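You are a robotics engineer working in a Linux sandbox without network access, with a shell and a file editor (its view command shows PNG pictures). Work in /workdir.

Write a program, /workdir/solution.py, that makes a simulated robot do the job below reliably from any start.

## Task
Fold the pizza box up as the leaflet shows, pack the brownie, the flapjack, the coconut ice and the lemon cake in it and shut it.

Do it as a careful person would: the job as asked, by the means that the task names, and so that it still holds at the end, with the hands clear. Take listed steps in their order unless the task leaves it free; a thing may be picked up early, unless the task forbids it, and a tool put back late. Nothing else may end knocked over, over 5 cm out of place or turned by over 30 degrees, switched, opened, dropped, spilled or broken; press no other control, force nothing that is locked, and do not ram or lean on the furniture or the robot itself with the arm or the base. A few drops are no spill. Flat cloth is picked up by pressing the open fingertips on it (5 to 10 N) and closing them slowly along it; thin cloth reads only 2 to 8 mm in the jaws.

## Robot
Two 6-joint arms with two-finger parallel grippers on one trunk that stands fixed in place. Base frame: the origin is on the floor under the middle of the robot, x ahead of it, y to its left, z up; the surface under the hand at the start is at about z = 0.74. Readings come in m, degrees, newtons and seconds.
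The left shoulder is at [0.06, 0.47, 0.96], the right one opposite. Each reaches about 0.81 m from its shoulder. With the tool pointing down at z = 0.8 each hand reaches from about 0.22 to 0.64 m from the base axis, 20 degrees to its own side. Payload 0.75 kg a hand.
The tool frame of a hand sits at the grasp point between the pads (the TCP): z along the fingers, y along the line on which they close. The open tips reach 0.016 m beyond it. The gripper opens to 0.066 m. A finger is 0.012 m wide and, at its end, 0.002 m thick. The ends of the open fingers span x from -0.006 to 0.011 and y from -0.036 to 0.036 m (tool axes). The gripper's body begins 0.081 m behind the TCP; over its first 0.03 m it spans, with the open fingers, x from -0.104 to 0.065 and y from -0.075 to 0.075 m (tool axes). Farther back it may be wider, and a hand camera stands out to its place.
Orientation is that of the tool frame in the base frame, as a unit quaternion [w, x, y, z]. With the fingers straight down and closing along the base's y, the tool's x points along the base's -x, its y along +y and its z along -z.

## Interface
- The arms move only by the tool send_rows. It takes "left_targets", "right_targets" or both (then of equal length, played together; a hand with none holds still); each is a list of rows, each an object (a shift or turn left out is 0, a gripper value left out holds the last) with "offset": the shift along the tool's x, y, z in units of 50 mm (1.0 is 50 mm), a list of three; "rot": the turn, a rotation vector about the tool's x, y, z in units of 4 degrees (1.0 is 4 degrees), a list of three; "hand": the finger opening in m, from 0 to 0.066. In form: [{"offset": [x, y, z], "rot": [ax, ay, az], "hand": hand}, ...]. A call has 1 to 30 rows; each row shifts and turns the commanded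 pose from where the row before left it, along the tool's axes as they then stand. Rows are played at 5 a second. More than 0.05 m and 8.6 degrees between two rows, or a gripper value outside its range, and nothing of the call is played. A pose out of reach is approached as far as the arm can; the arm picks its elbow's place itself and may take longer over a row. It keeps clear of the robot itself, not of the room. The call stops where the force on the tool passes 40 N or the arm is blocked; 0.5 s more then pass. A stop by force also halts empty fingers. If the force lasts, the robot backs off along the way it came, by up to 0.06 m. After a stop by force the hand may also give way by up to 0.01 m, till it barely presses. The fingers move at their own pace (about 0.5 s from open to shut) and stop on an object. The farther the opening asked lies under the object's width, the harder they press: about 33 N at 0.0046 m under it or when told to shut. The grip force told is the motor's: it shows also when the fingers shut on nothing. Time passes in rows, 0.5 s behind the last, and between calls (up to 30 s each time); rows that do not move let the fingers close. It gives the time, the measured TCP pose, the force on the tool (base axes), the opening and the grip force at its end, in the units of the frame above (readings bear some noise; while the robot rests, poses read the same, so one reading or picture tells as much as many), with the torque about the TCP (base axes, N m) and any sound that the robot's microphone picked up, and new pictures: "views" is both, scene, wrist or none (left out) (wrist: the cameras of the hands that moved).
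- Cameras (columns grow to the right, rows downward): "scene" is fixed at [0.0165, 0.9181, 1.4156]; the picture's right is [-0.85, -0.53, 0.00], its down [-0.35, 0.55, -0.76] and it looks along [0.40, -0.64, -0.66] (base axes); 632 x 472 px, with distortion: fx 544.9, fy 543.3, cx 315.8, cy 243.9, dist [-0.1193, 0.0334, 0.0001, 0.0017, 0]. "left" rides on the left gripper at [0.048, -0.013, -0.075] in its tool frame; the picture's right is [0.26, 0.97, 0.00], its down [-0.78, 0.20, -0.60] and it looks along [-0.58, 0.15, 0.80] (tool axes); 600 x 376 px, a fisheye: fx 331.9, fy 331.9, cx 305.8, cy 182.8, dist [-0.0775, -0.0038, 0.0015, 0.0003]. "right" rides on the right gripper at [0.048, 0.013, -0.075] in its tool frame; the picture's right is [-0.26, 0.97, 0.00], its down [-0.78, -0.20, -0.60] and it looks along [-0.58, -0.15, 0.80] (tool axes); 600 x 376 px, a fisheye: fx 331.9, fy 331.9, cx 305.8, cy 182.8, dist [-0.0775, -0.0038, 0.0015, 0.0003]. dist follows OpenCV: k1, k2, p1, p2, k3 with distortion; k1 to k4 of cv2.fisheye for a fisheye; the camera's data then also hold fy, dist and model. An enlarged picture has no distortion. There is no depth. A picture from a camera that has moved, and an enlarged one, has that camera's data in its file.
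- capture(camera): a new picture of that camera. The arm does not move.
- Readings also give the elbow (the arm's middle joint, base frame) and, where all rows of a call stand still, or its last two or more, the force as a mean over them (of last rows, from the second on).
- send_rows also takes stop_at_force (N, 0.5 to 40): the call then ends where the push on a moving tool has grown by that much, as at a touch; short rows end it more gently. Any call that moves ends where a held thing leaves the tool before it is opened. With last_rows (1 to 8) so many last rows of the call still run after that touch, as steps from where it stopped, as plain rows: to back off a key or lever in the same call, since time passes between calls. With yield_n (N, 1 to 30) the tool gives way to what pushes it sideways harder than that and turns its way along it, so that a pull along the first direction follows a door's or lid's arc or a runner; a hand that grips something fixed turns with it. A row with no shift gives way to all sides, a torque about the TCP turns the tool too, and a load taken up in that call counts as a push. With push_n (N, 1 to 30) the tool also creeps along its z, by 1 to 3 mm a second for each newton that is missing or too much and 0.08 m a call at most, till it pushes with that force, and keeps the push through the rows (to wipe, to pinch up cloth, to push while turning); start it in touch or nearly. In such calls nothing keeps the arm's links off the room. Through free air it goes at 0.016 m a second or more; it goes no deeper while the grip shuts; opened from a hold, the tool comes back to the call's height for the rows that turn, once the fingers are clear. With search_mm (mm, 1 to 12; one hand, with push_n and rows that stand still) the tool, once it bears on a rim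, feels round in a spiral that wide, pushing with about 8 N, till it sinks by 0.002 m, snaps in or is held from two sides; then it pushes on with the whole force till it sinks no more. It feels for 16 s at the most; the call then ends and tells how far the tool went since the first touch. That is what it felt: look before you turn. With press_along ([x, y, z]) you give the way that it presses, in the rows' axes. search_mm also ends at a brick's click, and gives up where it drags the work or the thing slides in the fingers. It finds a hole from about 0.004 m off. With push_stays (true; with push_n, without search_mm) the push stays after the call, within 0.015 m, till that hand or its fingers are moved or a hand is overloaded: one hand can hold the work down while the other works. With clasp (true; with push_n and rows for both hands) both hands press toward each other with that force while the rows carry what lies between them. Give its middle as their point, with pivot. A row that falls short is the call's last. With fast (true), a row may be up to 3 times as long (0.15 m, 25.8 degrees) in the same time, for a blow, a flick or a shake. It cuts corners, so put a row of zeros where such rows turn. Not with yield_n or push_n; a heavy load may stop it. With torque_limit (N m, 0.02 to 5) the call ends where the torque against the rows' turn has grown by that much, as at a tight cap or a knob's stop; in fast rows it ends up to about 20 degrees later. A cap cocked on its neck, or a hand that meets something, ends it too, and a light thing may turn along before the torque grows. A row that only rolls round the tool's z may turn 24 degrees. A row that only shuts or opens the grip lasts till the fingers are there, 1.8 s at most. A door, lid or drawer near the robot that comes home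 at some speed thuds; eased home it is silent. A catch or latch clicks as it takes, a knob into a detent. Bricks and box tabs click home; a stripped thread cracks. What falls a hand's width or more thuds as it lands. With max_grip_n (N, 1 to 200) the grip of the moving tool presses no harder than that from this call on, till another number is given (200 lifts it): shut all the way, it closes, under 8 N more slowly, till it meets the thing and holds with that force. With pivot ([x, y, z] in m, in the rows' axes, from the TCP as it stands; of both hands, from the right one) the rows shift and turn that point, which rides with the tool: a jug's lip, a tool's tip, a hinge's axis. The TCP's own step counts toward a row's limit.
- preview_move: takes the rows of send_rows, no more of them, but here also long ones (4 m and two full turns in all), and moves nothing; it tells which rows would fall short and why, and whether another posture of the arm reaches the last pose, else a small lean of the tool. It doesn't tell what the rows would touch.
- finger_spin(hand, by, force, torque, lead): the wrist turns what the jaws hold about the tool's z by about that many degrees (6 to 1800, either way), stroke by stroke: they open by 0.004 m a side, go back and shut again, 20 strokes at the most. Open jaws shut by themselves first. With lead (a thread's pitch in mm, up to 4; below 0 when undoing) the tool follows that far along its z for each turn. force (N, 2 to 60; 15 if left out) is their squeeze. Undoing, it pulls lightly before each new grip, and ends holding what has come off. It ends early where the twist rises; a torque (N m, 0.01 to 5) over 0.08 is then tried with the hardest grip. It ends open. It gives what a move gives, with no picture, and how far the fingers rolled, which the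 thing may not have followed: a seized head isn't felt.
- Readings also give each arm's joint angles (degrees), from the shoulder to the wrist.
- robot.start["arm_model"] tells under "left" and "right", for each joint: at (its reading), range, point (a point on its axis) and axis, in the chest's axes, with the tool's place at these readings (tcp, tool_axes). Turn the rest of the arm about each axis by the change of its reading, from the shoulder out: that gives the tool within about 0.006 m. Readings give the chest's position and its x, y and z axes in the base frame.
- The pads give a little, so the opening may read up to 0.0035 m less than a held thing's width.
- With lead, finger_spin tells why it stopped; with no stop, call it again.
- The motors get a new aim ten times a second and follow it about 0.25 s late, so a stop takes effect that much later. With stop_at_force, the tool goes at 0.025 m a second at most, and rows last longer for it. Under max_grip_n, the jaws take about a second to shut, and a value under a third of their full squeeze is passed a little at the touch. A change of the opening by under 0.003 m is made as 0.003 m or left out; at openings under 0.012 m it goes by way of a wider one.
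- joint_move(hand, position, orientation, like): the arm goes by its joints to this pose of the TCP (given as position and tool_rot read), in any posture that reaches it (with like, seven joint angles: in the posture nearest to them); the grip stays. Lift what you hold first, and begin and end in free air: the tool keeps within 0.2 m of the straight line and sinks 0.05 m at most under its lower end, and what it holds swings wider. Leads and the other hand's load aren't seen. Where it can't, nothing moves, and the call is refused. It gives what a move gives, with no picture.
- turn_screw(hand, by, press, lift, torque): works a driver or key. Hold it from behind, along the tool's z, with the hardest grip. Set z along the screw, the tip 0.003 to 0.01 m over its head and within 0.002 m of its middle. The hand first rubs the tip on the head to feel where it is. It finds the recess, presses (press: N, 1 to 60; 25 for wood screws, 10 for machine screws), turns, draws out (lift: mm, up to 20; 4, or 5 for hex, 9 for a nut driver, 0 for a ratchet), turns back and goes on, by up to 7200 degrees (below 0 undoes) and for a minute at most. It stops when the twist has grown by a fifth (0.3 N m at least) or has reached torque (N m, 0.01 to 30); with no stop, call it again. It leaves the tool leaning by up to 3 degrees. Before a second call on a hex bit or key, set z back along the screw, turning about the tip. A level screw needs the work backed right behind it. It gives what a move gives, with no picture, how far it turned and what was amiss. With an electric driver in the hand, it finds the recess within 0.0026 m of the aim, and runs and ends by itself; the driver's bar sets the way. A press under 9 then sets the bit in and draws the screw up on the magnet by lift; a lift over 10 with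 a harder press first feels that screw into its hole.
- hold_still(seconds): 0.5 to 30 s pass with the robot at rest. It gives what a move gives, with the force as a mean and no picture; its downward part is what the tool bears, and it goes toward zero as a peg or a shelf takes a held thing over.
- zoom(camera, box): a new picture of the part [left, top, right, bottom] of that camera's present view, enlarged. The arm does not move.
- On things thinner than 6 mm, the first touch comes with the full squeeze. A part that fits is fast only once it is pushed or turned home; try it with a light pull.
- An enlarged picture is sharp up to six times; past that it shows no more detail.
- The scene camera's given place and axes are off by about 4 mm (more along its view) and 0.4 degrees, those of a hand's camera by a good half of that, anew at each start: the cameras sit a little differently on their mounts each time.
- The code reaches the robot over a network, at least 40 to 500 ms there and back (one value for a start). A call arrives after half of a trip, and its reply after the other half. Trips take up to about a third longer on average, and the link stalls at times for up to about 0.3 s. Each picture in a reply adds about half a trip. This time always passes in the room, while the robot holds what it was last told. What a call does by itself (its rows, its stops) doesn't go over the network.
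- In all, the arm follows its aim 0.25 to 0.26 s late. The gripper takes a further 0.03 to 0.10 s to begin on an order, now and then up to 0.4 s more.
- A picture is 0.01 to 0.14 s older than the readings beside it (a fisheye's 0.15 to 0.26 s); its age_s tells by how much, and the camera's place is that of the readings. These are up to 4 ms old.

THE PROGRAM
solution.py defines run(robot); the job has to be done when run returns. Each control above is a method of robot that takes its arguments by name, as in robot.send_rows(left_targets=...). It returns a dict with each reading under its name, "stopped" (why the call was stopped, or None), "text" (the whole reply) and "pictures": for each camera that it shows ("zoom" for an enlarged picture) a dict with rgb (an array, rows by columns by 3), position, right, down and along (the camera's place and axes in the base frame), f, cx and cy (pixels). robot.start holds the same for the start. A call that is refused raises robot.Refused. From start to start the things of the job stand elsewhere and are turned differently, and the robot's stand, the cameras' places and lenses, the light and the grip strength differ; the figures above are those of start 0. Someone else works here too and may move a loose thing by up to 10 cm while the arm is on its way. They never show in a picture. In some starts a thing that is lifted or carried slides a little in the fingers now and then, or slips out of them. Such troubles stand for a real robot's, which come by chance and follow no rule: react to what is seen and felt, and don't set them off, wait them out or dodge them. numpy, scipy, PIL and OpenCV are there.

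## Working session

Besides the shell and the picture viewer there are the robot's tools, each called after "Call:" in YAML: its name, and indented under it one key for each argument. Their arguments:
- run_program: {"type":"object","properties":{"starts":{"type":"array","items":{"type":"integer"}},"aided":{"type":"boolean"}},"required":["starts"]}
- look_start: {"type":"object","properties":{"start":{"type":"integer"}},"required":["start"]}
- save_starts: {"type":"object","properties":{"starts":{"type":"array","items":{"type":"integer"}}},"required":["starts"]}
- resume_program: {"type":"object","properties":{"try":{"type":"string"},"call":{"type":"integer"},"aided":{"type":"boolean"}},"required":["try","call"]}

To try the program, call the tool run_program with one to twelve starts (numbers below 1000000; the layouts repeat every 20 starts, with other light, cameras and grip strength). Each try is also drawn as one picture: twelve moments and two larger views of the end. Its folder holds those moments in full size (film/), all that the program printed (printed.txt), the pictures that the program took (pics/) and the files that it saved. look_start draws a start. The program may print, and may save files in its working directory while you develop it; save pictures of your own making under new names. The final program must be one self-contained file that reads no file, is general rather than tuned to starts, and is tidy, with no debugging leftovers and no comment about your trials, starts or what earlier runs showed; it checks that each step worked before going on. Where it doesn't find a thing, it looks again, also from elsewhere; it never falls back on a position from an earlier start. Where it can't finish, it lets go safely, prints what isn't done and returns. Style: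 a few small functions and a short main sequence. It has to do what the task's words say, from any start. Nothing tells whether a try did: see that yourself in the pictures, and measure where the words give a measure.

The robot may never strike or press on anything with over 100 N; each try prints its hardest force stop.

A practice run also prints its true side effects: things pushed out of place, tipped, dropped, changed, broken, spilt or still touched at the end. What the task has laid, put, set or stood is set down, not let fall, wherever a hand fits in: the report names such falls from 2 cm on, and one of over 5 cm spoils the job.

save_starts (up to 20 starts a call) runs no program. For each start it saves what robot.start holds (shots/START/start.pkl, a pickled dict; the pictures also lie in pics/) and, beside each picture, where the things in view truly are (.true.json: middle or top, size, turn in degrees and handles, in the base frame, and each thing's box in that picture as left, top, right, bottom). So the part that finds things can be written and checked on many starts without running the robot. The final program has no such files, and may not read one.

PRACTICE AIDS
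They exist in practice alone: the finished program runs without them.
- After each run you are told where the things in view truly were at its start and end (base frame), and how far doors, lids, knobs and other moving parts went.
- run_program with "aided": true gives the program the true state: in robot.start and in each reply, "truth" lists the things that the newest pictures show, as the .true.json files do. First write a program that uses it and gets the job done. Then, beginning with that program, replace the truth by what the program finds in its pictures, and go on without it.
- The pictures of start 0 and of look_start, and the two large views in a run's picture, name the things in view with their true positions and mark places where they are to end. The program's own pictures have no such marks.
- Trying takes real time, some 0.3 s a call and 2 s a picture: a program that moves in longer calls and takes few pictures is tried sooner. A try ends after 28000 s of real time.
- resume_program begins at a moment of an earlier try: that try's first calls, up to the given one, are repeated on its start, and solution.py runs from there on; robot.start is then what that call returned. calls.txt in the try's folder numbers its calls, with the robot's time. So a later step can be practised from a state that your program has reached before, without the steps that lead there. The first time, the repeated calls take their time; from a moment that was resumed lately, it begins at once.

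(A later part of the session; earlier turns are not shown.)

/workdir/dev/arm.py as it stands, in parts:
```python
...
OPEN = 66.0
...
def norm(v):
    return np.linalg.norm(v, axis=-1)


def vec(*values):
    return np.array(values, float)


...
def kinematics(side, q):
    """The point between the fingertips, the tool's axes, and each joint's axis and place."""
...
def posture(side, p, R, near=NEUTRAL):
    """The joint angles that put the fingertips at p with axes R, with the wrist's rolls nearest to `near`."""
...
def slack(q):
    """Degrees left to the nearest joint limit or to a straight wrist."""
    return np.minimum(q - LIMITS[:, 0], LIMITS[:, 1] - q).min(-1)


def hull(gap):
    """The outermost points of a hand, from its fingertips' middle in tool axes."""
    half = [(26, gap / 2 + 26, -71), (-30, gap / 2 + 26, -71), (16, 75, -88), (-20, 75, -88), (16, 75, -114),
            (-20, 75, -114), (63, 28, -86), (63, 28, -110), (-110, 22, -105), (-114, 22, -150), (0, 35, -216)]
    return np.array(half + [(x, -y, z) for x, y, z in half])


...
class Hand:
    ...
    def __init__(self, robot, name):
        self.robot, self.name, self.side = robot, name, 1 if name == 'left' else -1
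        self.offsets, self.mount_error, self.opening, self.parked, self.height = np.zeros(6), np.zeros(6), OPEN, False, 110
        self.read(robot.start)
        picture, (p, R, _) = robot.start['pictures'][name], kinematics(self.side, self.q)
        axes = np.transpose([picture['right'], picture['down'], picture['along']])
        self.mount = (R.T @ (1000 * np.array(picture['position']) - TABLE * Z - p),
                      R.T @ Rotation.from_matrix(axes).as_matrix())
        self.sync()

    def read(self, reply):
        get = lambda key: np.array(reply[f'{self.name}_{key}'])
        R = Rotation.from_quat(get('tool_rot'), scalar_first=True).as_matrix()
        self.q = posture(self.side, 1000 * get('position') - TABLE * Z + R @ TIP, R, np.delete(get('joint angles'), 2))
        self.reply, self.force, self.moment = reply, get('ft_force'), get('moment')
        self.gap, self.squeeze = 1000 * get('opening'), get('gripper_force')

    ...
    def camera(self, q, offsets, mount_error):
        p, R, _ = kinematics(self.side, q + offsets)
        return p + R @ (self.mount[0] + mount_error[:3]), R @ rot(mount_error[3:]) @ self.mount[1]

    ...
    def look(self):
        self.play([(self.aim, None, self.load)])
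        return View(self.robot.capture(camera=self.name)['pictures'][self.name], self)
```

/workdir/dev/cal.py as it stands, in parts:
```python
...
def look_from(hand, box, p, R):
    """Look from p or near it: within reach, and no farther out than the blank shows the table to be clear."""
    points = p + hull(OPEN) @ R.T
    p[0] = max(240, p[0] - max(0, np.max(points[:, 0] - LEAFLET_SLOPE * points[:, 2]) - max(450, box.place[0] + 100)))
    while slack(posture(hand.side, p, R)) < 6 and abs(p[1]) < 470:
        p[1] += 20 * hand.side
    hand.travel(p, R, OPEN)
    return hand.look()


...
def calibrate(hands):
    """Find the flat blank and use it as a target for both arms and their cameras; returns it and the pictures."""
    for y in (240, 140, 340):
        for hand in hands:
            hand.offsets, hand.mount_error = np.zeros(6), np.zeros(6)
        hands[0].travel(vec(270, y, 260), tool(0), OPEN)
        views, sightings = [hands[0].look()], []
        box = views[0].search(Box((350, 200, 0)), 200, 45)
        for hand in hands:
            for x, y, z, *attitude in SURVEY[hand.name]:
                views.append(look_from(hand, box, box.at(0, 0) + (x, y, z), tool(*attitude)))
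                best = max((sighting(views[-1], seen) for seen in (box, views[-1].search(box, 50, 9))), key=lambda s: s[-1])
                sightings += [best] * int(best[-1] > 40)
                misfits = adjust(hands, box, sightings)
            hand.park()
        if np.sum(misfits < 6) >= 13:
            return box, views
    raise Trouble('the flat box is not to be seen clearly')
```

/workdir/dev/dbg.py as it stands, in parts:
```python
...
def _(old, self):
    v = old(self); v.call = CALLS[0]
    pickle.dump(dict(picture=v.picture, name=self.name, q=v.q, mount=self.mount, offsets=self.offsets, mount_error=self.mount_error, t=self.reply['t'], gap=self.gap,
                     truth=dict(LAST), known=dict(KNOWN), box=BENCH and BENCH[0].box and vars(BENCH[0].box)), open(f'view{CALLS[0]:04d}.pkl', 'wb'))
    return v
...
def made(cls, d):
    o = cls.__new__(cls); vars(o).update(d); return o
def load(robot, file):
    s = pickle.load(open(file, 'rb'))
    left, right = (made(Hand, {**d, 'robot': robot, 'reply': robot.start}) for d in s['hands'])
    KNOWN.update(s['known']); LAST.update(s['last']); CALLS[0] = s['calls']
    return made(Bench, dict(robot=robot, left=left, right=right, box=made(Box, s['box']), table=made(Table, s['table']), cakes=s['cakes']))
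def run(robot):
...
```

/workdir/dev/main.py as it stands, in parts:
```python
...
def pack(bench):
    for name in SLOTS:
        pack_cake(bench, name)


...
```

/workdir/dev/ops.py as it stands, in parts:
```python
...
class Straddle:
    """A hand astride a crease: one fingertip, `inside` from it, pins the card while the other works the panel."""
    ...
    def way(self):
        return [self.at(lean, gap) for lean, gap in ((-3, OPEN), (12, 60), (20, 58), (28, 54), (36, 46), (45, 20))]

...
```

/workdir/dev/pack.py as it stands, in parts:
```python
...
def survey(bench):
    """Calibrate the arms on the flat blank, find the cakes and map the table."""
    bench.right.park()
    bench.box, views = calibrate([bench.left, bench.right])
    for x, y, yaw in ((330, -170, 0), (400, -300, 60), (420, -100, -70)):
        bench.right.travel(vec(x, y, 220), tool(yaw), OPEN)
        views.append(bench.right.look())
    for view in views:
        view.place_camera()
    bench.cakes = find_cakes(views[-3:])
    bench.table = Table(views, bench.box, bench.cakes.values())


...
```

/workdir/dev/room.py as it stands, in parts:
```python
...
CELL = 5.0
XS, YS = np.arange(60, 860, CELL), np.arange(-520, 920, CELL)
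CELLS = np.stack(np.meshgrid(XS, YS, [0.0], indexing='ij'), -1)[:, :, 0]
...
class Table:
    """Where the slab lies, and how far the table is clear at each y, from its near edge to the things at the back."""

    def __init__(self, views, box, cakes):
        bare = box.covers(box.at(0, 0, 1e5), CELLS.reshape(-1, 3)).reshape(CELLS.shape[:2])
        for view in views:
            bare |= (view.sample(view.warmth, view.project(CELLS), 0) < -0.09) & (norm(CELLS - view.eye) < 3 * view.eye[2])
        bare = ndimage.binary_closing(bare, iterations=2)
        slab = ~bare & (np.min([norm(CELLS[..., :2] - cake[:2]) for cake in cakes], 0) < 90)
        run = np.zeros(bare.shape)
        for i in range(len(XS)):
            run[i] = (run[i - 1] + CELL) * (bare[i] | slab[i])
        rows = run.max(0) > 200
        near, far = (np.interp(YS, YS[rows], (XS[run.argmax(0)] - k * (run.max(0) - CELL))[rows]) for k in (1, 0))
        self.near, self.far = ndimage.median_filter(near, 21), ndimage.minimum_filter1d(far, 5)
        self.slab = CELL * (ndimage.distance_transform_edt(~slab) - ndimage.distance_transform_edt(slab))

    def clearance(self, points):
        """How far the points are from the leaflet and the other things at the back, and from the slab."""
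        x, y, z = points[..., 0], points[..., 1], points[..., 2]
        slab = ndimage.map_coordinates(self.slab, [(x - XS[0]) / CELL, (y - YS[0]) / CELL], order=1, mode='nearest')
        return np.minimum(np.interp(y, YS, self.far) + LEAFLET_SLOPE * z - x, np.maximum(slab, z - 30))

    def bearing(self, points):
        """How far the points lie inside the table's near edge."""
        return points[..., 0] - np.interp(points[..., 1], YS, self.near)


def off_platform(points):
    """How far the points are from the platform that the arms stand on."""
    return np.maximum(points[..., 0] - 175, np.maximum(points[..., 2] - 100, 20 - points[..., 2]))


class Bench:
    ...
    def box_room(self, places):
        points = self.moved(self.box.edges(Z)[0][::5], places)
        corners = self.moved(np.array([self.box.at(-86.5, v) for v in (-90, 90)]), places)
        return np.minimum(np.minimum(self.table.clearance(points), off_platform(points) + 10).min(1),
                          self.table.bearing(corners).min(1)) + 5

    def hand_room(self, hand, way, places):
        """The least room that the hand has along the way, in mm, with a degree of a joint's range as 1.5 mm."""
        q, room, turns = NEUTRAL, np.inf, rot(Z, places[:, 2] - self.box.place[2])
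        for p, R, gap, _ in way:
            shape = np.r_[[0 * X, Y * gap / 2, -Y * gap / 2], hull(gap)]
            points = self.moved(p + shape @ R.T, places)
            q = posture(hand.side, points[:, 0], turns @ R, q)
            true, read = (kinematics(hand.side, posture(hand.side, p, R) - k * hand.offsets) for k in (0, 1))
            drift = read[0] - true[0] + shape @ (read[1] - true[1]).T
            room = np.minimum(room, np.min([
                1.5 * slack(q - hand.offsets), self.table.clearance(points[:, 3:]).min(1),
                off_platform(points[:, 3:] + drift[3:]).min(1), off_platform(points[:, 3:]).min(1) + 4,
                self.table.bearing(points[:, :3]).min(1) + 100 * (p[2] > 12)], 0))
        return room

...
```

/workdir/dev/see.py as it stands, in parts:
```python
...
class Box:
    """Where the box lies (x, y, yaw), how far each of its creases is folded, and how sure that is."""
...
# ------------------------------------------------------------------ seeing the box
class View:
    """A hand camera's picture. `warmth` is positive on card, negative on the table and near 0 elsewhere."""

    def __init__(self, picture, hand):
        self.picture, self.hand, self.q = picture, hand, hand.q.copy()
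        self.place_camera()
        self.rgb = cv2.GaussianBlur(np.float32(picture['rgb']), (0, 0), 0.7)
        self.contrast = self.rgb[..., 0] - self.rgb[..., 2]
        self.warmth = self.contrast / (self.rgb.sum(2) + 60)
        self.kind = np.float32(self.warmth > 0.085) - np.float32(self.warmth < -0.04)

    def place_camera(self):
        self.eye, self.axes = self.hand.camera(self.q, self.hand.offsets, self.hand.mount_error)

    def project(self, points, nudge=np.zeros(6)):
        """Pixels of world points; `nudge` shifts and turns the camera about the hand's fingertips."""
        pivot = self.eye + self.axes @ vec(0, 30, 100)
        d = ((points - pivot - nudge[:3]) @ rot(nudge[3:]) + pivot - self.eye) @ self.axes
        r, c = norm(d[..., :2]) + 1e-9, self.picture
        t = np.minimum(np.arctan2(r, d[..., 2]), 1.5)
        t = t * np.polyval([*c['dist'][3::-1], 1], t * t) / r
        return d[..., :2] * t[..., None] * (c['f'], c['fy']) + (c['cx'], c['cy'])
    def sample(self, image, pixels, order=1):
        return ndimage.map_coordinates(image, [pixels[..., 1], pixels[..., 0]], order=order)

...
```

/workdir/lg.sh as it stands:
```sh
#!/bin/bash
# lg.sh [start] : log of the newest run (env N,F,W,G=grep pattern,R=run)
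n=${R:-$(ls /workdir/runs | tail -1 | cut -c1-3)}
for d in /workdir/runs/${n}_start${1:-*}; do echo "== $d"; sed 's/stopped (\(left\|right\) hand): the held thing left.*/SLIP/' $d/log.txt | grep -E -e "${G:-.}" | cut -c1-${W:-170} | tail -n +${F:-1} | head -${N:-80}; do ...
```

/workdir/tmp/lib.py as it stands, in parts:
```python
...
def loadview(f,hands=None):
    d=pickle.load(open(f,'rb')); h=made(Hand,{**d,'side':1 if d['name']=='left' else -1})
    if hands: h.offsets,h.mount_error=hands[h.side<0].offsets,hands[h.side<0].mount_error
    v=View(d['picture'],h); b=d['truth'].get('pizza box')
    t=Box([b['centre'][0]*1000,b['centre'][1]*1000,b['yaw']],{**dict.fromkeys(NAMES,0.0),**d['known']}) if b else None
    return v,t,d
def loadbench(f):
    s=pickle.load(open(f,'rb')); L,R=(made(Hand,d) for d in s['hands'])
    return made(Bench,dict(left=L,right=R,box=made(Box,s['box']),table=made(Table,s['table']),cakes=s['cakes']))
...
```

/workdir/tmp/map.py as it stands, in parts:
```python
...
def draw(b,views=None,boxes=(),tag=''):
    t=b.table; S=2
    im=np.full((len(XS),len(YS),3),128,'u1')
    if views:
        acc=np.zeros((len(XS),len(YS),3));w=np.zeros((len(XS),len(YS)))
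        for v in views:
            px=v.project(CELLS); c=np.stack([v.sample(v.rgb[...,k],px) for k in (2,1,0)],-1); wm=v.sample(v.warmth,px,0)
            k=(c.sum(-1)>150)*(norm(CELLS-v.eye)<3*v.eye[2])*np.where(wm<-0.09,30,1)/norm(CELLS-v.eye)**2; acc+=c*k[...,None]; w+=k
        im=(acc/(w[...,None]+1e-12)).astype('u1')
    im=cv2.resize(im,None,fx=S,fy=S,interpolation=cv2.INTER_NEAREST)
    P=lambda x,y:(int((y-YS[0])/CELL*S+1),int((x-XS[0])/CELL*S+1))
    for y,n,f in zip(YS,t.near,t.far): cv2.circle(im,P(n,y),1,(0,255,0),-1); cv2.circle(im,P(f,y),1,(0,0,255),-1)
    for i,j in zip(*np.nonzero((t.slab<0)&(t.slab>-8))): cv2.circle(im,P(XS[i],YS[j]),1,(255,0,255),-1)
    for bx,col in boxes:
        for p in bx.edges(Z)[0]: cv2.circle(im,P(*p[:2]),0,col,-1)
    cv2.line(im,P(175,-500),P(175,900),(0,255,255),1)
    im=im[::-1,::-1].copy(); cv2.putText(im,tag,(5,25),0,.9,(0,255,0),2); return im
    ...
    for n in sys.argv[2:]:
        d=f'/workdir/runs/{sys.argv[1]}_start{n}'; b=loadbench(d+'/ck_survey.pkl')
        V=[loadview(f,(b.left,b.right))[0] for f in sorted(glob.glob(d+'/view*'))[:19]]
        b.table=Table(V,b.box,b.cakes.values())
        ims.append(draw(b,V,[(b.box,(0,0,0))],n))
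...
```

View /workdir/tmp/a.png

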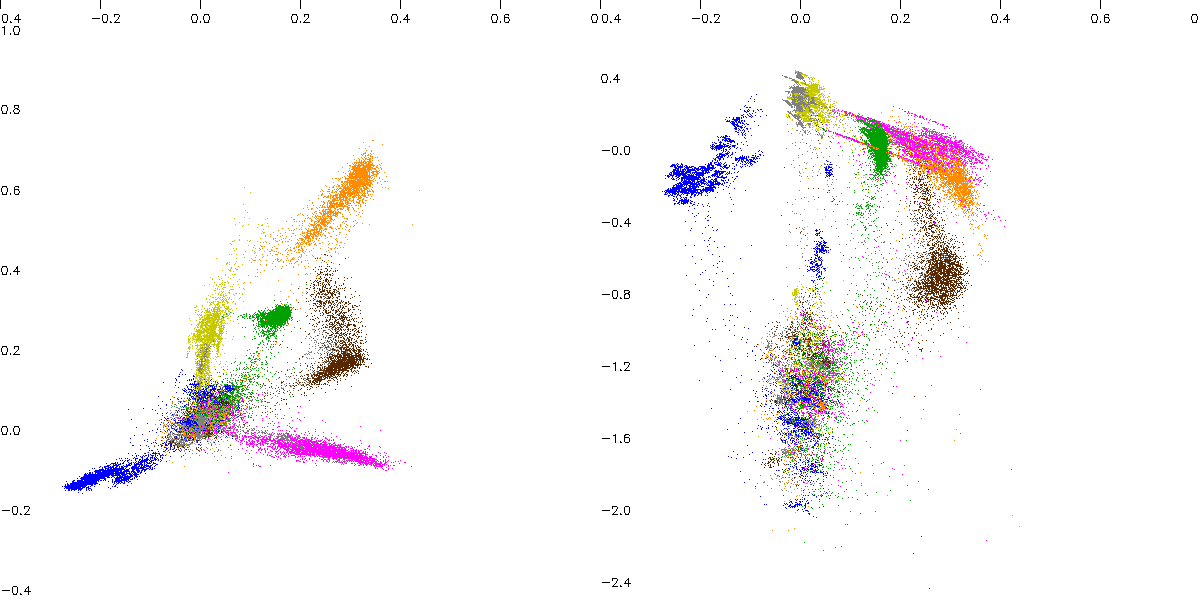

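```bash
cd /workdir && grep -n "fold_sides" runs/059_start16/log.txt; R=059 F=$(grep -n "fold_sides" runs/059_start16/log.txt | cut -d: -f1) N=105 W=125 ./lg.sh 16
```

```text
47:--- fold_sides
== /workdir/runs/059_start16
--- fold_sides
-- far side
r#65 @280,-410,220 e2,1,0 F1,0,1 M0,-1 a-2,-1 g66.0/0
r#66 @280,-410,210 e1,0,0 F-1,1,2 M-1,3 a-1,-4 g66.0/0
l#67 @347,54,125 e-2,0,-1 F-3,4,0 M1,4 a-1,1 g66.0/0
l#68 @347,54,125 e-2,-1,-1 F-3,4,0 M2,0 a-2,-1 g66.0/0
  seen 69 [255,65,-6] e-5,-2,0 n86,1 
  room 20 -7 [0,1]
l#70 @358,51,113 e0,0,-1 F-2,4,1 M2,2 a0,3 g66.0/0
l#71 @358,51,9 e-2,2,-2 F-3,4,0 M0,0 a1,1 g66.0/0
l#72 @358,51,9 e0,-1,-1 F-3,4,1 M0,2 a0,2 g66.0/0
l#73 @358,51,1 e1,0,1 F-9,8,21 M-6,-53 a6,-5 g64.3/0
l#74 @358,51,1 e1,0,1 F0,-4,16 M-6,11 a10,-11 g65.3/0
l#75 @356,51,1 e2,1,1 F3,-3,16 M11,57 a6,-12 g61.5/4
l#76 @356,51,1 e1,1,1 F3,-2,17 M10,58 a6,-12 g61.5/4
l#77 @356,51,2 e2,1,1 F5,-1,28 M20,91 a7,-9 g61.5/8
l#78 @356,51,3 e2,1,0 F10,-2,28 M26,83 a0,3 g61.2/9 FS=2
l#79 @356,51,4 e-2,2,-1 F15,1,29 M42,80 a-4,22 g61.0/15 [251,63,-4]
l#80 @355,51,7 e-4,2,-2 F14,1,32 M46,95 a-7,39 g61.0/18 FS=7 [248,61,-3]
l#81 @355,51,10 e-7,3,-2 F13,0,33 M37,99 a-11,49 g60.5/16 FS=12 [246,60,-2]
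l#82 @354,51,12 e-6,3,-2 F13,0,33 M42,96 a-17,54 g60.0/15 FS=17
  STOP 83 stopped in row 1 (left hand): the force on the tool passed its limit at 42 N (the readings
  STOPPED the left arm was held up
l#84 @343,56,11 e-1,0,0 F-2,1,-1 M-3,1 a1,3 g49.0/0 FS=1 [246,60,-3]
  reached 19 from 0
l#85 @349,52,11 e-5,1,0 F-2,5,20 M7,53 a-8,18 g52.2/0
l#86 @358,51,4 e-7,-1,0 F-7,6,20 M18,76 a8,1 g66.0/0 [245,60,-3]
l#87 @358,51,108 e-2,0,-1 F-1,1,-2 M-3,-1 a0,1 g66.0/0 [246,60,-3]
l#88 @227,65,125 e-1,-1,1 F2,-2,0 M1,-2 a-2,-3 g66.0/0
l#89 @227,65,125 e-2,-1,1 F2,-4,0 M4,1 a-1,0 g66.0/0
  seen 90 [246,60,-3] e-5,0,0 n85,0 FS=1
l#91 @337,56,125 e0,1,-1 F-2,4,1 M-4,2 a2,3 g66.0/0
l#92 @337,56,125 e1,1,0 F-3,4,0 M-3,3 a3,2 g66.0/0
  seen 93 [246,60,-3] e-5,-2,0 n84,0 FS=1
  room 14 11 [0,1]
l#94 @350,53,113 e-2,1,-1 F-2,4,0 M3,0 a1,2 g66.0/0
l#95 @350,53,11 e-1,0,-1 F-3,3,1 M4,0 a0,0 g66.0/0
l#96 @350,53,1 e0,0,2 F-7,6,20 M4,-52 a5,-5 g64.5/0
l#97 @350,53,1 e0,1,1 F1,-4,18 M-2,70 a7,-15 g66.0/0
l#98 @348,53,1 e0,1,1 F3,-4,15 M7,58 a10,-15 g62.5/7
l#99 @348,53,1 e0,1,1 F2,-4,16 M-1,54 a9,-15 g62.2/7
l#100 @348,53,2 e1,1,1 F4,-2,27 M11,93 a5,-12 g62.2/9
l#101 @348,53,3 e0,1,0 F9,0,30 M25,93 a-1,1 g62.0/9 FS=4
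l#102 @348,53,4 e-5,1,-1 F14,2,31 M38,81 a-4,22 g62.0/14 [240,56,-1]
l#103 @348,53,7 e-11,1,-2 F14,3,32 M37,97 a-13,42 g61.7/17 FS=8 [235,53,1]
l#104 @347,53,10 e-11,1,-2 F10,0,32 M41,104 a-14,41 g61.2/16 FS=14 [234,53,1]
l#105 @346,53,12 e-10,2,-2 F12,-2,31 M35,99 a-19,51 g61.0/15 FS=18
l#106 @345,53,15 e-13,4,-5 F9,3,36 M6,62 a-36,67 g53.0/0 FS=3
  reached 21 from 2
l#107 @342,53,12 e-10,0,-1 F-5,8,22 M6,67 a-3,25 g52.5/0 [235,53,1]
l#108 @350,53,4 e-10,-2,0 F-7,6,21 M12,80 a7,1 g66.0/0
l#109 @350,53,108 e-1,1,-1 F0,1,-1 M-6,-3 a1,1 g66.0/0
l#110 @218,59,125 e-1,-1,-1 F2,-3,-1 M1,0 a-2,2 g66.0/0
l#111 @218,59,125 e-1,0,-1 F2,-4,0 M7,1 a-1,2 g66.0/0
  seen 112 [235,53,1] e-6,0,0 n87,0 FS=3
l#113 @326,54,125 e0,2,-2 F-2,4,0 M-4,1 a1,2 g66.0/0
l#114 @326,54,125 e0,2,-2 F-2,3,0 M-1,0 a1,2 g66.0/0
  seen 115 [235,53,1] e-5,-2,0 n79,0 FS=3
  room 4 10 [0,1]
l#116 @339,52,113 e-1,0,-2 F-2,3,1 M0,6 a1,2 g66.0/0
l#117 @339,52,12 e-2,1,-1 F-2,4,1 M4,1 a3,-1 g66.0/0
l#118 @339,52,1 e0,1,1 F-8,8,21 M-3,-58 a7,-9 g64.8/0
l#119 @339,52,1 e0,1,1 F0,-5,18 M-3,75 a9,-14 g66.0/0
l#120 @337,52,1 e0,1,1 F2,-4,16 M4,56 a9,-13 g62.0/6
l#121 @337,52,1 e0,1,1 F2,-4,15 M0,57 a9,-14 g62.0/5
l#122 @337,52,2 e1,1,1 F4,-2,27 M14,100 a7,-13 g61.7/9
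l#123 @337,52,3 e1,1,0 F8,0,27 M27,89 a1,-3 g61.5/9 FS=6
l#124 @337,52,4 e-4,1,-1 F13,2,28 M30,78 a-5,15 g61.5/14 [230,50,3]
l#125 @336,52,7 e-10,1,-2 F14,3,30 M22,99 a-8,40 g61.5/14 FS=9 [224,46,4]
l#126 @336,52,10 e-10,1,-2 F9,0,33 M33,103 a-10,40 g61.0/17 FS=16
l#127 @335,52,12 e-10,2,-2 F12,0,31 M39,94 a-15,48 g60.5/15 FS=21 [223,46,5]
l#128 @334,52,15 e-12,3,-3 F7,8,37 M11,90 a-29,59 g59.5/15 FS=26 [221,44,6]
l#129 @332,52,18 e-12,3,-4 F8,2,34 M2,77 a-40,72 g59.0/13 FS=32 [220,43,6]
l#130 @330,52,21 e-12,4,-4 F7,0,35 M3,75 a-48,79 g58.0/10 FS=40 [220,43,7]
  reached 42 from 3
l#131 @331,52,19 e-11,3,-3 F-3,8,20 M-14,53 a-25,42 g55.0/5 FS=37
l#132 @339,52,4 e-9,-2,0 F-7,7,22 M8,78 a8,-1 g66.0/1 FS=16 [220,43,6]
l#133 @339,52,108 e-1,0,-2 F0,1,-2 M-4,-4 a1,2 g65.8/0 [221,43,6]
l#134 @206,50,125 e-2,-2,-2 F1,-3,-1 M5,-1 a0,-2 g65.8/0
l#135 @206,50,125 e-2,-2,-2 F1,-3,-1 M5,1 a2,-2 g65.8/0
  seen 136 [221,43,6] e-6,0,0 n83,0 FS=16
l#137 @311,54,125 e0,1,-2 F-2,4,0 M-2,0 a2,2 g65.8/0
l#138 @311,54,125 e0,0,-2 F-2,3,0 M4,-2 a2,2 g65.8/0
  seen 139 [221,43,6] e-5,-2,0 n80,0 FS=16
  room -4 2 [-55,1]
l#140 @329,-1,113 e-2,1,-3 F-1,4,0 M-2,-1 a0,2 g65.8/0
l#141 @329,-1,24 e-1,0,-1 F0,-2,0 M2,-2 a-1,0 g65.8/0
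l#142 @329,-1,2 e0,1,0 F-1,-2,20 M2,87 a2,-3 g66.0/1
l#143 @327,-2,2 e-1,1,1 F-3,-2,18 M-1,76 a6,-13 g61.2/5
l#144 @327,-2,2 e-1,1,1 F-1,-2,18 M4,74 a6,-15 g61.2/5
l#145 @326,-2,4 e0,1,0 F2,-3,16 M7,59 a2,-8 g60.7/8 FS=21
l#146 @326,-2,7 e0,2,-1 F6,-1,18 M18,60 a-6,16 g60.0/6 FS=26
l#147 @325,-2,11 e-1,3,-2 F11,2,20 M22,44 a-22,39 g58.7/6 FS=34 [219,42,7]
l#148 @322,-2,15 e0,4,-4 F7,9,32 M10,78 a-40,68 g57.8/3 FS=42
  REACH 149 ["w 1 (row 1: the arm would meet the robot's body; short by 0.003 m and 5.0 degrees)"]
  STOPPED the left arm was held up
l#150 @322,2,11 e0,0,1 F0,2,3 M-5,25 a1,-1 g57.5/2
  reached 45 from 16
l#151 @321,-2,18 e3,5,-4 F4,6,19 M-21,49 a-26,39 g53.0/0 FS=45 [219,43,7]
l#152 @329,-1,4 e4,3,1 F-1,4,19 M-1,64 a7,-11 g65.5/0 FS=20 [218,43,7]
l#153 @329,-1,108 e1,1,-1 F0,-1,-2 M0,-2 a3,2 g65.8/0 [219,43,7]
l#154 @192,39,125 e0,-2,0 F2,-4,0 M2,-4 a1,2 g65.8/0
l#155 @192,39,125 e0,-1,0 F1,-4,-2 M5,0 a1,2 g65.8/0
  seen 156 [219,43,7] e-6,0,0 n86,0 FS=20
l#157 @309,55,125 e0,3,-1 F-2,3,1 M-7,4 a1,1 g65.8/0
```

```bash
cd /workdir && R=059 E=ears ./sum.sh; grep -h "STOP " runs/059_start*/log.txt | cut -c1-140 | sed 's/STOP [0-9]*//; s/row [0-9]*/row N/' | sort | uniq -c | sort -rn | head
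```

```text
#0
 survey: [1.  1.3 0.5] @64
 sides: | [404,283,-12] r19 FS=3 r42 FS=17 r86 FS=36 r147 STOPslip [366,274,-3] FS=80 | > [393,172,0] STOP40 r2 r20 NS=4 r42 NS=18(-4) r85 NS=35 r145 NS=77 > [374,172,-1] r139 @306 TROUBLE Trouble('the box is not to be seen clearly')
#2
 survey: [ 9.1 -6.1 -0.1] @64
 sides: | [401,159,-8] e10,-6,0 room-5,-2 r19 e9,-7,-1 NS=5 e10,-7,0 room0,-15 r59 e9,-8,-1 NS=28 room5,-18 r152 e5,-8,0 NS=82 | e11,-8,-1 > [369,206,-8] e9,-6,-1 r19 e8,-7,-1 FS=3 e9,-6,-1 r41 e9,-7,0 FS=18 e9,-7,-1 > [366,209,-7] e10,-7,-1 r85 e8,-7,-1 FS=36 > e9,-7,-1 STOPslip r121 e8,-7,0 FS=70 > [383,193,-8] e9,-6,0 r139 e9,-7,-1 FS=83 @291 TROUBLE Trouble('the ears are not folded in')
#3
 survey: [ 1.6  3.  -0. ] @64
 sides: | [483,297,21] r25 FS=5 r60 STOPslip FS=26 r133 STOPslip FS=83 | STOP40 r2 r39 STOP40 [498,285,20] NS=12 r65 NS=31 r144 NS=84(+10) nf=-4(+4) nb=-4(+4) @225 TROUBLE Trouble('the box is not to be seen clearly')
#7
 survey: [ 6.8 -1.8  0.1] @64
 sides: | [322,216,16] e6,0,0 room-15,-21 GUARD71 r0 GUARD73 e7,-1,0 room-15,-21 GUARD82 r0 GUARD84 e6,0,0 room-15,-21 GUARD93 r0 GUARD95 e7,0,0 room-15,-21 GUARD104 r0 GUARD106 e6,0,0 room-15,-21 GUARD115 r0 GUARD117 e6,0,0 room-15,-21 GUARD126 r0 GUARD128 e6,0,0 room-15,-20 GUARD137 r0 GUARD139 e6,0,0 room-15,-21 GUARD148 r0 GUARD150 e6,0,0 room-15,-20 GUARD159 r0 GUARD161 e7,0,0 room-15,-21 GUARD170 r0 GUARD172 e7,0,0 room-15,-21 GUARD181 r0 GUARD183 e7,0,0 room-15,-20 GUARD192 r0 GUARD194 e7,0,0 TROUBLE Trouble('the near side panel is not folded')
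#8
 survey: [ 5.5 -1.4  0.8] @64
 sides: | [421,142,13] e5,-3,1 r19 e5,-3,1 FS=3 r41 [418,117,24] e6,-4,1 FS=16 e5,-3,0 r84 e6,-4,1 FS=34 r136 e5,-4,0 FS=76 r141 e4,-5,1 FS=86 ff=-8(+8) fb=-8(+8) | e5,-2,1 STOP42 r19 [414,99,21] e5,-2,1 NS=3 e5,-2,1 STOP40 r5 e5,-3,1 e5,-2,1 r61 e6,-3,1 NS=23 r88 e5,-2,1 NS=41 r150 e6,-2,0 NS=74 r141 UNSEEN291(70,55) NS=84(-9) e5,-1,1 @297 TROUBLE Trouble('the box is not to be seen clearly')
#12
 survey: [ 3.1 -1.5  0.6] @64
 sides: | [294,282,30] STOP40 r2 r39 [288,258,40] FS=16 STOPslip STOPslip r62 FS=28 r140 STOPslip STOP46 FS=84 | > [388,241,0] r39 NS=15 r68 NS=32 r154 NS=80 @231 TROUBLE Trouble('the box is not to be seen clearly')
#16
 survey: [-3.9 -1.4 -0. ] @64
 sides: | [255,65,-6] e-5,-2,0 room20,-7 STOP42 r19 e-5,0,0 e-5,-2,0 r21 e-6,0,0 FS=3 e-5,-2,0 r42 [221,43,6] e-6,0,0 FS=16 e-5,-2,0 room-4,2 GUARD149 r45 e-6,0,0 e-5,-2,0 room-5,1 GUARD168 r42 e-5,0,0 room-5,0 GUARD187 r41 e-5,0,0 FS=23 e-5,-2,0 room-4,-1 GUARD207 r53 e-5,-2,0 room-5,-2 GUARD223 r47 e-5,-1,-1 room-5,-2 GUARD239 r52 e-5,-3,0 room-4,-3 GUARD255 r54 e-5,-3,0 FS=31 room-4,-4 GUARD271 r63 STOP40 e-5,-3,0 room-5,-5 GUARD289 r58 e-5,-2,0 FS=38 TROUBLE Trouble('the far side panel is not folded')
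#19
 survey: [ 9.3 -3.3 -0.1] @64
 sides: | [308,185,0] e9,-3,0 r32 e9,-4,0 FS=10 e8,-4,-1 r65 e8,-3,-1 FS=34 STOPslip r124 UNSEEN135(25,46) FS=88(-23) ff=-15(+15) fb=-15(+15) e7,-3,0 UNSEEN141(52,14) UNSEEN144(111,35) UNSEEN147(50,17) UNSEEN150(82,25) UNSEEN153(52,14) UNSEEN156(81,16) TROUBLE Trouble('the box is not to be seen clearly')
      7    stopped in row N (left hand): the held thing left the tool; the commanded pose is now the 
      6    stopped in row N (left hand): the force on the tool passed its limit at 40 N (the readings
      2    stopped in row N (left hand): the force on the tool passed its limit at 42 N (the readings
      2    stopped in row N (left hand): the arm was blocked (hand on something outside); the comman
      1    stopped in row N (right hand): the force on the tool passed its limit at 43 N (the readin
      1    stopped in row N (left hand): the force on the tool passed its limit at 46 N (the readings
      1    stopped in row N (left hand): the force on the tool passed its limit at 41 N (the reading
      1    stopped in row N (left hand): the force on the tool passed its limit at 40 N (the reading
      1    stopped (left hand): the held thing left the tool; the commanded pose is now the measured 
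```

```bash
cd /workdir && cat > tmp/t1.py <<'E'
exec(open('/workdir/tmp/lib.py').read())
b=loadbench('/workdir/runs/059_start16/ck_survey.pkl'); h=b.left; print(h.offsets)
for place,fs in (((215,43,6),16),((235,53,1),3),((250,63,-6),40)):
  b.box=Box(place); b.box.folds['far side']=fs
  for shift in (0,-55,55):
    for tw in (0,1,-1):
      s=Straddle(h,b.box,'far side',shift,tw); out=[]
      for p,R,gap,_ in s.way():
        q=posture(1,p,R); shape=hull(gap); pts=p+shape@R.T; rp,rR,_=kinematics(1,q-h.offsets)
        o=off_platform(rp+shape@rR.T)
        out.append(f'{slack(q-h.offsets):3.0f}/{o.min():3.0f}#{o.argmin()%11}')
      print(place,shift,tw,' '.join(out))
E
python3 tmp/t1.py; grep -h REACH runs/059_start16/log.txt | cut -c1-150 | head -12
```

```text
[-0.7 -0.2 -0.3  2.8  1.6 -2.6]
(215, 43, 6) 0 0  23/ 75#2  27/ 44#4  28/ 30#4  28/ 15#4  27/  2#4  23/-15#4
(215, 43, 6) 0 1  23/ 75#2  27/ 44#4  26/ 31#4  21/ 19#4  16/  9#4  13/ -9#4
(215, 43, 6) 0 -1  23/ 75#2  27/ 44#4  30/ 29#4  20/ 13#5  20/ -4#5  29/-19#5
(215, 43, 6) -55 0  14/ 81#2  19/ 50#4  20/ 35#4  20/ 22#4  19/  8#4  16/-10#4
(215, 43, 6) -55 1  14/ 81#2  19/ 50#4  17/ 36#4  11/ 25#4   5/ 14#4   2/ -3#4
(215, 43, 6) -55 -1  14/ 81#2  19/ 50#4  22/ 35#4  26/ 19#5  23/  3#5  24/-16#5
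(215, 43, 6) 55 0  30/ 70#2  31/ 39#4  29/ 24#4  31/  9#4  33/ -4#4  29/-16#5
(215, 43, 6) 55 1  30/ 70#2  31/ 39#4  33/ 25#4  29/ 13#4  24/  3#4  21/-15#4
(215, 43, 6) 55 -1  30/ 70#2  31/ 39#4  23/ 23#4  15/  6#5  18/-10#5  30/-19#5
(235, 53, 1) 0 0  21/ 98#2  26/ 67#4  28/ 52#4  28/ 38#5  28/ 23#5  25/  5#5
(235, 53, 1) 0 1  21/ 98#2  26/ 67#4  26/ 52#4  22/ 39#4  17/ 28#4  15/ 10#4
(235, 53, 1) 0 -1  21/ 98#2  26/ 67#4  28/ 51#5  16/ 34#5  14/ 18#5  25/ -0#5
(235, 53, 1) -55 0  12/ 99#2  18/ 68#4  20/ 53#4  21/ 39#4  20/ 25#5  18/  6#5
(235, 53, 1) -55 1  12/ 99#2  18/ 68#4  17/ 53#4  12/ 40#4   7/ 29#4   5/ 11#4
(235, 53, 1) -55 -1  12/ 99#2  18/ 68#4  22/ 52#5  22/ 36#5  17/ 20#5  25/  1#5
(235, 53, 1) 55 0  28/ 97#2  30/ 66#4  27/ 51#4  27/ 36#5  29/ 22#5  30/  3#5
(235, 53, 1) 55 1  28/ 97#2  30/ 66#4  33/ 51#4  29/ 38#4  25/ 26#4  22/  9#4
(235, 53, 1) 55 -1  28/ 97#2  30/ 66#4  21/ 50#5  11/ 32#5  14/ 17#5  26/ -1#5
(250, 63, -6) 0 0  20/102#3  26/ 70#5  28/ 55#5  28/ 40#5  29/ 26#5  27/  6#9
(250, 63, -6) 0 1  20/102#3  26/ 70#5  27/ 55#5  23/ 43#5  20/ 30#4  18/ 12#4
(250, 63, -6) 0 -1  20/102#3  26/ 70#5  25/ 55#5  11/ 40#5   9/ 25#5  21/  7#5
(250, 63, -6) -55 0  11/ 96#3  19/ 64#5  21/ 49#5  22/ 35#5  23/ 21#5  21/  2#9
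(250, 63, -6) -55 1  11/ 96#3  19/ 64#5  19/ 50#5  15/ 37#5  11/ 24#4  10/  7#4
(250, 63, -6) -55 -1  11/ 96#3  19/ 64#5  23/ 49#5  17/ 35#5  12/ 20#5  21/  1#5
(250, 63, -6) 55 0  26/108#3  29/ 76#5  24/ 61#5  22/ 46#5  24/ 31#5  31/ 11#9
(250, 63, -6) 55 1  26/108#3  29/ 76#5  30/ 61#5  30/ 48#5  27/ 36#4  24/ 18#4
(250, 63, -6) 55 -1  26/108#3  29/ 76#5  18/ 61#5   5/ 45#5   9/ 30#5  24/ 12#5
  REACH 149 ["w 1 (row 1: the arm would meet the robot's body; short by 0.003 m and 5.0 degrees)"]
  REACH 168 ["w 2 (row 2: the arm would meet the robot's body; short by 0.005 m and 4.0 degrees)"]
  REACH 187 ["w 2 (row 2: the arm would meet the robot's body; short by 0.003 m and 3.0 degrees)"]
  REACH 207 ["w 1 (row 1: the arm would meet the robot's body; short by 0.002 m and 4.0 degrees)"]
  REACH 223 ["w 2 (row 2: the arm would meet the robot's body; short by 0.004 m and 4.0 degrees)"]
  REACH 239 ["w 1 (row 1: the arm would meet the robot's body; short by 0.007 m and 3.0 degrees)"]
  REACH 255 ["w 2 (row 2: the arm would meet the robot's body; short by 0.004 m and 4.0 degrees)"]
  REACH 271 ["w 1 (row 1: the arm would meet the robot's body; short by 0.014 m and 5.0 degrees)"]
  REACH 289 ["w 2 (row 2: the arm would meet the robot's body; short by 0.006 m and 1.0 degrees)"]
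```

```bash
cd /workdir && mkdir -p dev/v4 && cp dev/*.py dev/v4/ && python3 - <<'E'
import re
def sub(f,a,b,n=1):
    s=open(f).read(); assert s.count(a)>=1,(f,a); open(f,'w').write(s.replace(a,b) if n==0 else s.replace(a,b,n))
sub('dev/see.py','''class View:
    """A hand camera's picture. `warmth` is positive on card, negative on the table and near 0 elsewhere."""

    def __init__(self, picture, hand):
        self.picture, self.hand, self.q = picture, hand, hand.q.copy()
        self.place_camera()
        self.rgb = cv2.GaussianBlur(np.float32(picture['rgb']), (0, 0), 0.7)
        self.contrast = self.rgb[..., 0] - self.rgb[..., 2]
        self.warmth = self.contrast / (self.rgb.sum(2) + 60)
        self.kind = np.float32(self.warmth > 0.085) - np.float32(self.warmth < -0.04)

    def place_camera(self):
        self.eye, self.axes = self.hand.camera(self.q, self.hand.offsets, self.hand.mount_error)
''','''CARD = vec(215, 182, 135)


class View:
    """A hand camera's picture. `kind` is 1 on card, -1 on the table and 0 elsewhere."""

    def __init__(self, picture, hand):
        self.picture, self.hand, self.q = picture, hand, hand.q.copy()
        self.develop()

    def develop(self):
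        """Apply the hand's calibration as it now stands."""
        self.eye, self.axes = self.hand.camera(self.q, self.hand.offsets, self.hand.mount_error)
        self.rgb = cv2.GaussianBlur(np.float32(self.picture['rgb'] * self.hand.gains), (0, 0), 0.7)
        self.contrast = self.rgb[..., 0] - self.rgb[..., 2]
        self.warmth = self.contrast / (self.rgb.sum(2) + 60)
        self.kind = np.float32(self.warmth > 0.08) - np.float32(self.warmth < -0.04)

    def balance(self):
        """Take the camera's colour cast from the card, if the picture shows enough of it."""
        card = self.rgb[(self.warmth > 0.07) & (self.picture['rgb'].max(2) < 250)]
        if len(card) > 25000:
            gains = self.hand.gains * CARD / np.median(card, 0)
            self.hand.gains = gains / gains.mean()
            self.develop()
        return self
''')
sub('dev/arm.py','''        self.offsets, self.mount_error, self.opening, self.parked, self.height = np.zeros(6), np.zeros(6), OPEN, False, 110
''','''        self.offsets, self.mount_error, self.gains = np.zeros(6), np.zeros(6), np.ones(3)
        self.opening, self.parked, self.height = OPEN, False, 110
''')
sub('dev/cal.py','    return hand.look()\n','    return hand.look().balance()\n')
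sub('dev/cal.py','[hands[0].look()], []','[hands[0].look().balance()], []')
sub('dev/pack.py','view.place_camera()','view.develop()')
sub('dev/dbg.py','mount_error=self.mount_error, t=','mount_error=self.mount_error, gains=self.gains, t=')
sub('tmp/lib.py',"h=made(Hand,{**d,'side'","h=made(Hand,{'gains':np.ones(3),**d,'side'")
sub('tmp/lib.py',"h.offsets,h.mount_error=hands[h.side<0].offsets,hands[h.side<0].mount_error","h=hands[h.side<0]; h.q=d['q']")
sub('tmp/lib.py',"L,R=(made(Hand,d) for d in s['hands'])","L,R=(made(Hand,{'gains':np.ones(3),**d}) for d in s['hands'])")
open('tmp/lib.py','a').write('''
def survey_of(run,n):
    d=f'/workdir/runs/{run}_start{n}'; b=loadbench(d+'/ck_survey.pkl'); calls=pickle.load(open(d+'/ck_survey.pkl','rb'))['calls']
    V=[loadview(f,(b.left,b.right))[0] for f in sorted(glob.glob(d+'/view*')) if int(f[-8:-4])<=calls]
    if run=='059':
        for v in V[:16]: v.develop(); v.balance()
        for v in V: v.develop()
    return b,V
''')
sub('dev/room.py','''            bare |= (view.sample(view.warmth, view.project(CELLS), 0) < -0.09) & (norm(CELLS - view.eye) < 3 * view.eye[2])''',
'''            bare |= (view.sample(view.warmth, view.project(CELLS), 0) < -0.055) & (norm(CELLS - view.eye) < 3 * view.eye[2])''')
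sub('dev/room.py','''        near, far = (np.interp(YS, YS[rows], (XS[run.argmax(0)] - k * (run.max(0) - CELL))[rows]) for k in (1, 0))
        self.near, self.far = ndimage.median_filter(near, 21), ndimage.minimum_filter1d(far, 5)
''','''        ends = XS[run.argmax(0)]
        self.near = np.percentile((ends - run.max(0))[rows], 30) + CELL
        self.far = ndimage.minimum_filter1d(np.interp(YS, YS[rows], ends[rows]), 5)
''')
sub('dev/room.py','''
    def bearing(self, points):
        """How far the points lie inside the table's near edge."""
        return points[..., 0] - np.interp(points[..., 1], YS, self.near)
''','')
sub('dev/room.py','self.table.bearing(corners).min(1))','corners[..., 0].min(1) - self.table.near)')
sub('dev/room.py','self.table.bearing(points[:, :3]).min(1) + 100','points[:, :3, 0].min(1) - self.table.near + 100')
sub('dev/room.py','''"""Where the slab lies, and how far the table is clear at each y, from its near edge to the things at the back."""''','''"""Where the slab lies, where the table's near edge is, and how far back it is clear at each y."""''')
sub('tmp/map.py',"for y,n,f in zip(YS,t.near,t.far): cv2.circle(im,P(n,y)","for y,f in zip(YS,t.far): cv2.circle(im,P(t.near,y)")
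sub('tmp/map.py',"wm<-0.09","wm<-0.055")
sub('tmp/map.py',"""        d=f'/workdir/runs/{sys.argv[1]}_start{n}'; b=loadbench(d+'/ck_survey.pkl')
        V=[loadview(f,(b.left,b.right))[0] for f in sorted(glob.glob(d+'/view*'))[:19]]
""","        b,V=survey_of(sys.argv[1],n); print(n,b.left.gains*100,b.right.gains*100)\n")
E
python3 tmp/map.py 059 0 2 3 7 8 12 16 19
```

```text
0 [ 99.3 100.6 100.1] [ 99.4 100.9  99.6]
2 [ 97.4  99.7 102.9] [ 95.3  99.3 105.4]
3 [108.   98.1  93.9] [ 98.7  99.7 101.6]
7 [ 93.1  98.8 108. ] [ 99.2  98.5 102.2]
8 [100.8 101.9  97.3] [102.5 100.6  96.9]
12 [ 96.9 102.3 100.8] [100.5 101.4  98.1]
16 [ 97.2 100.4 102.4] [102.2 101.2  96.6]
19 [102.3  98.9  98.8] [ 98.1  99.3 102.6]
```

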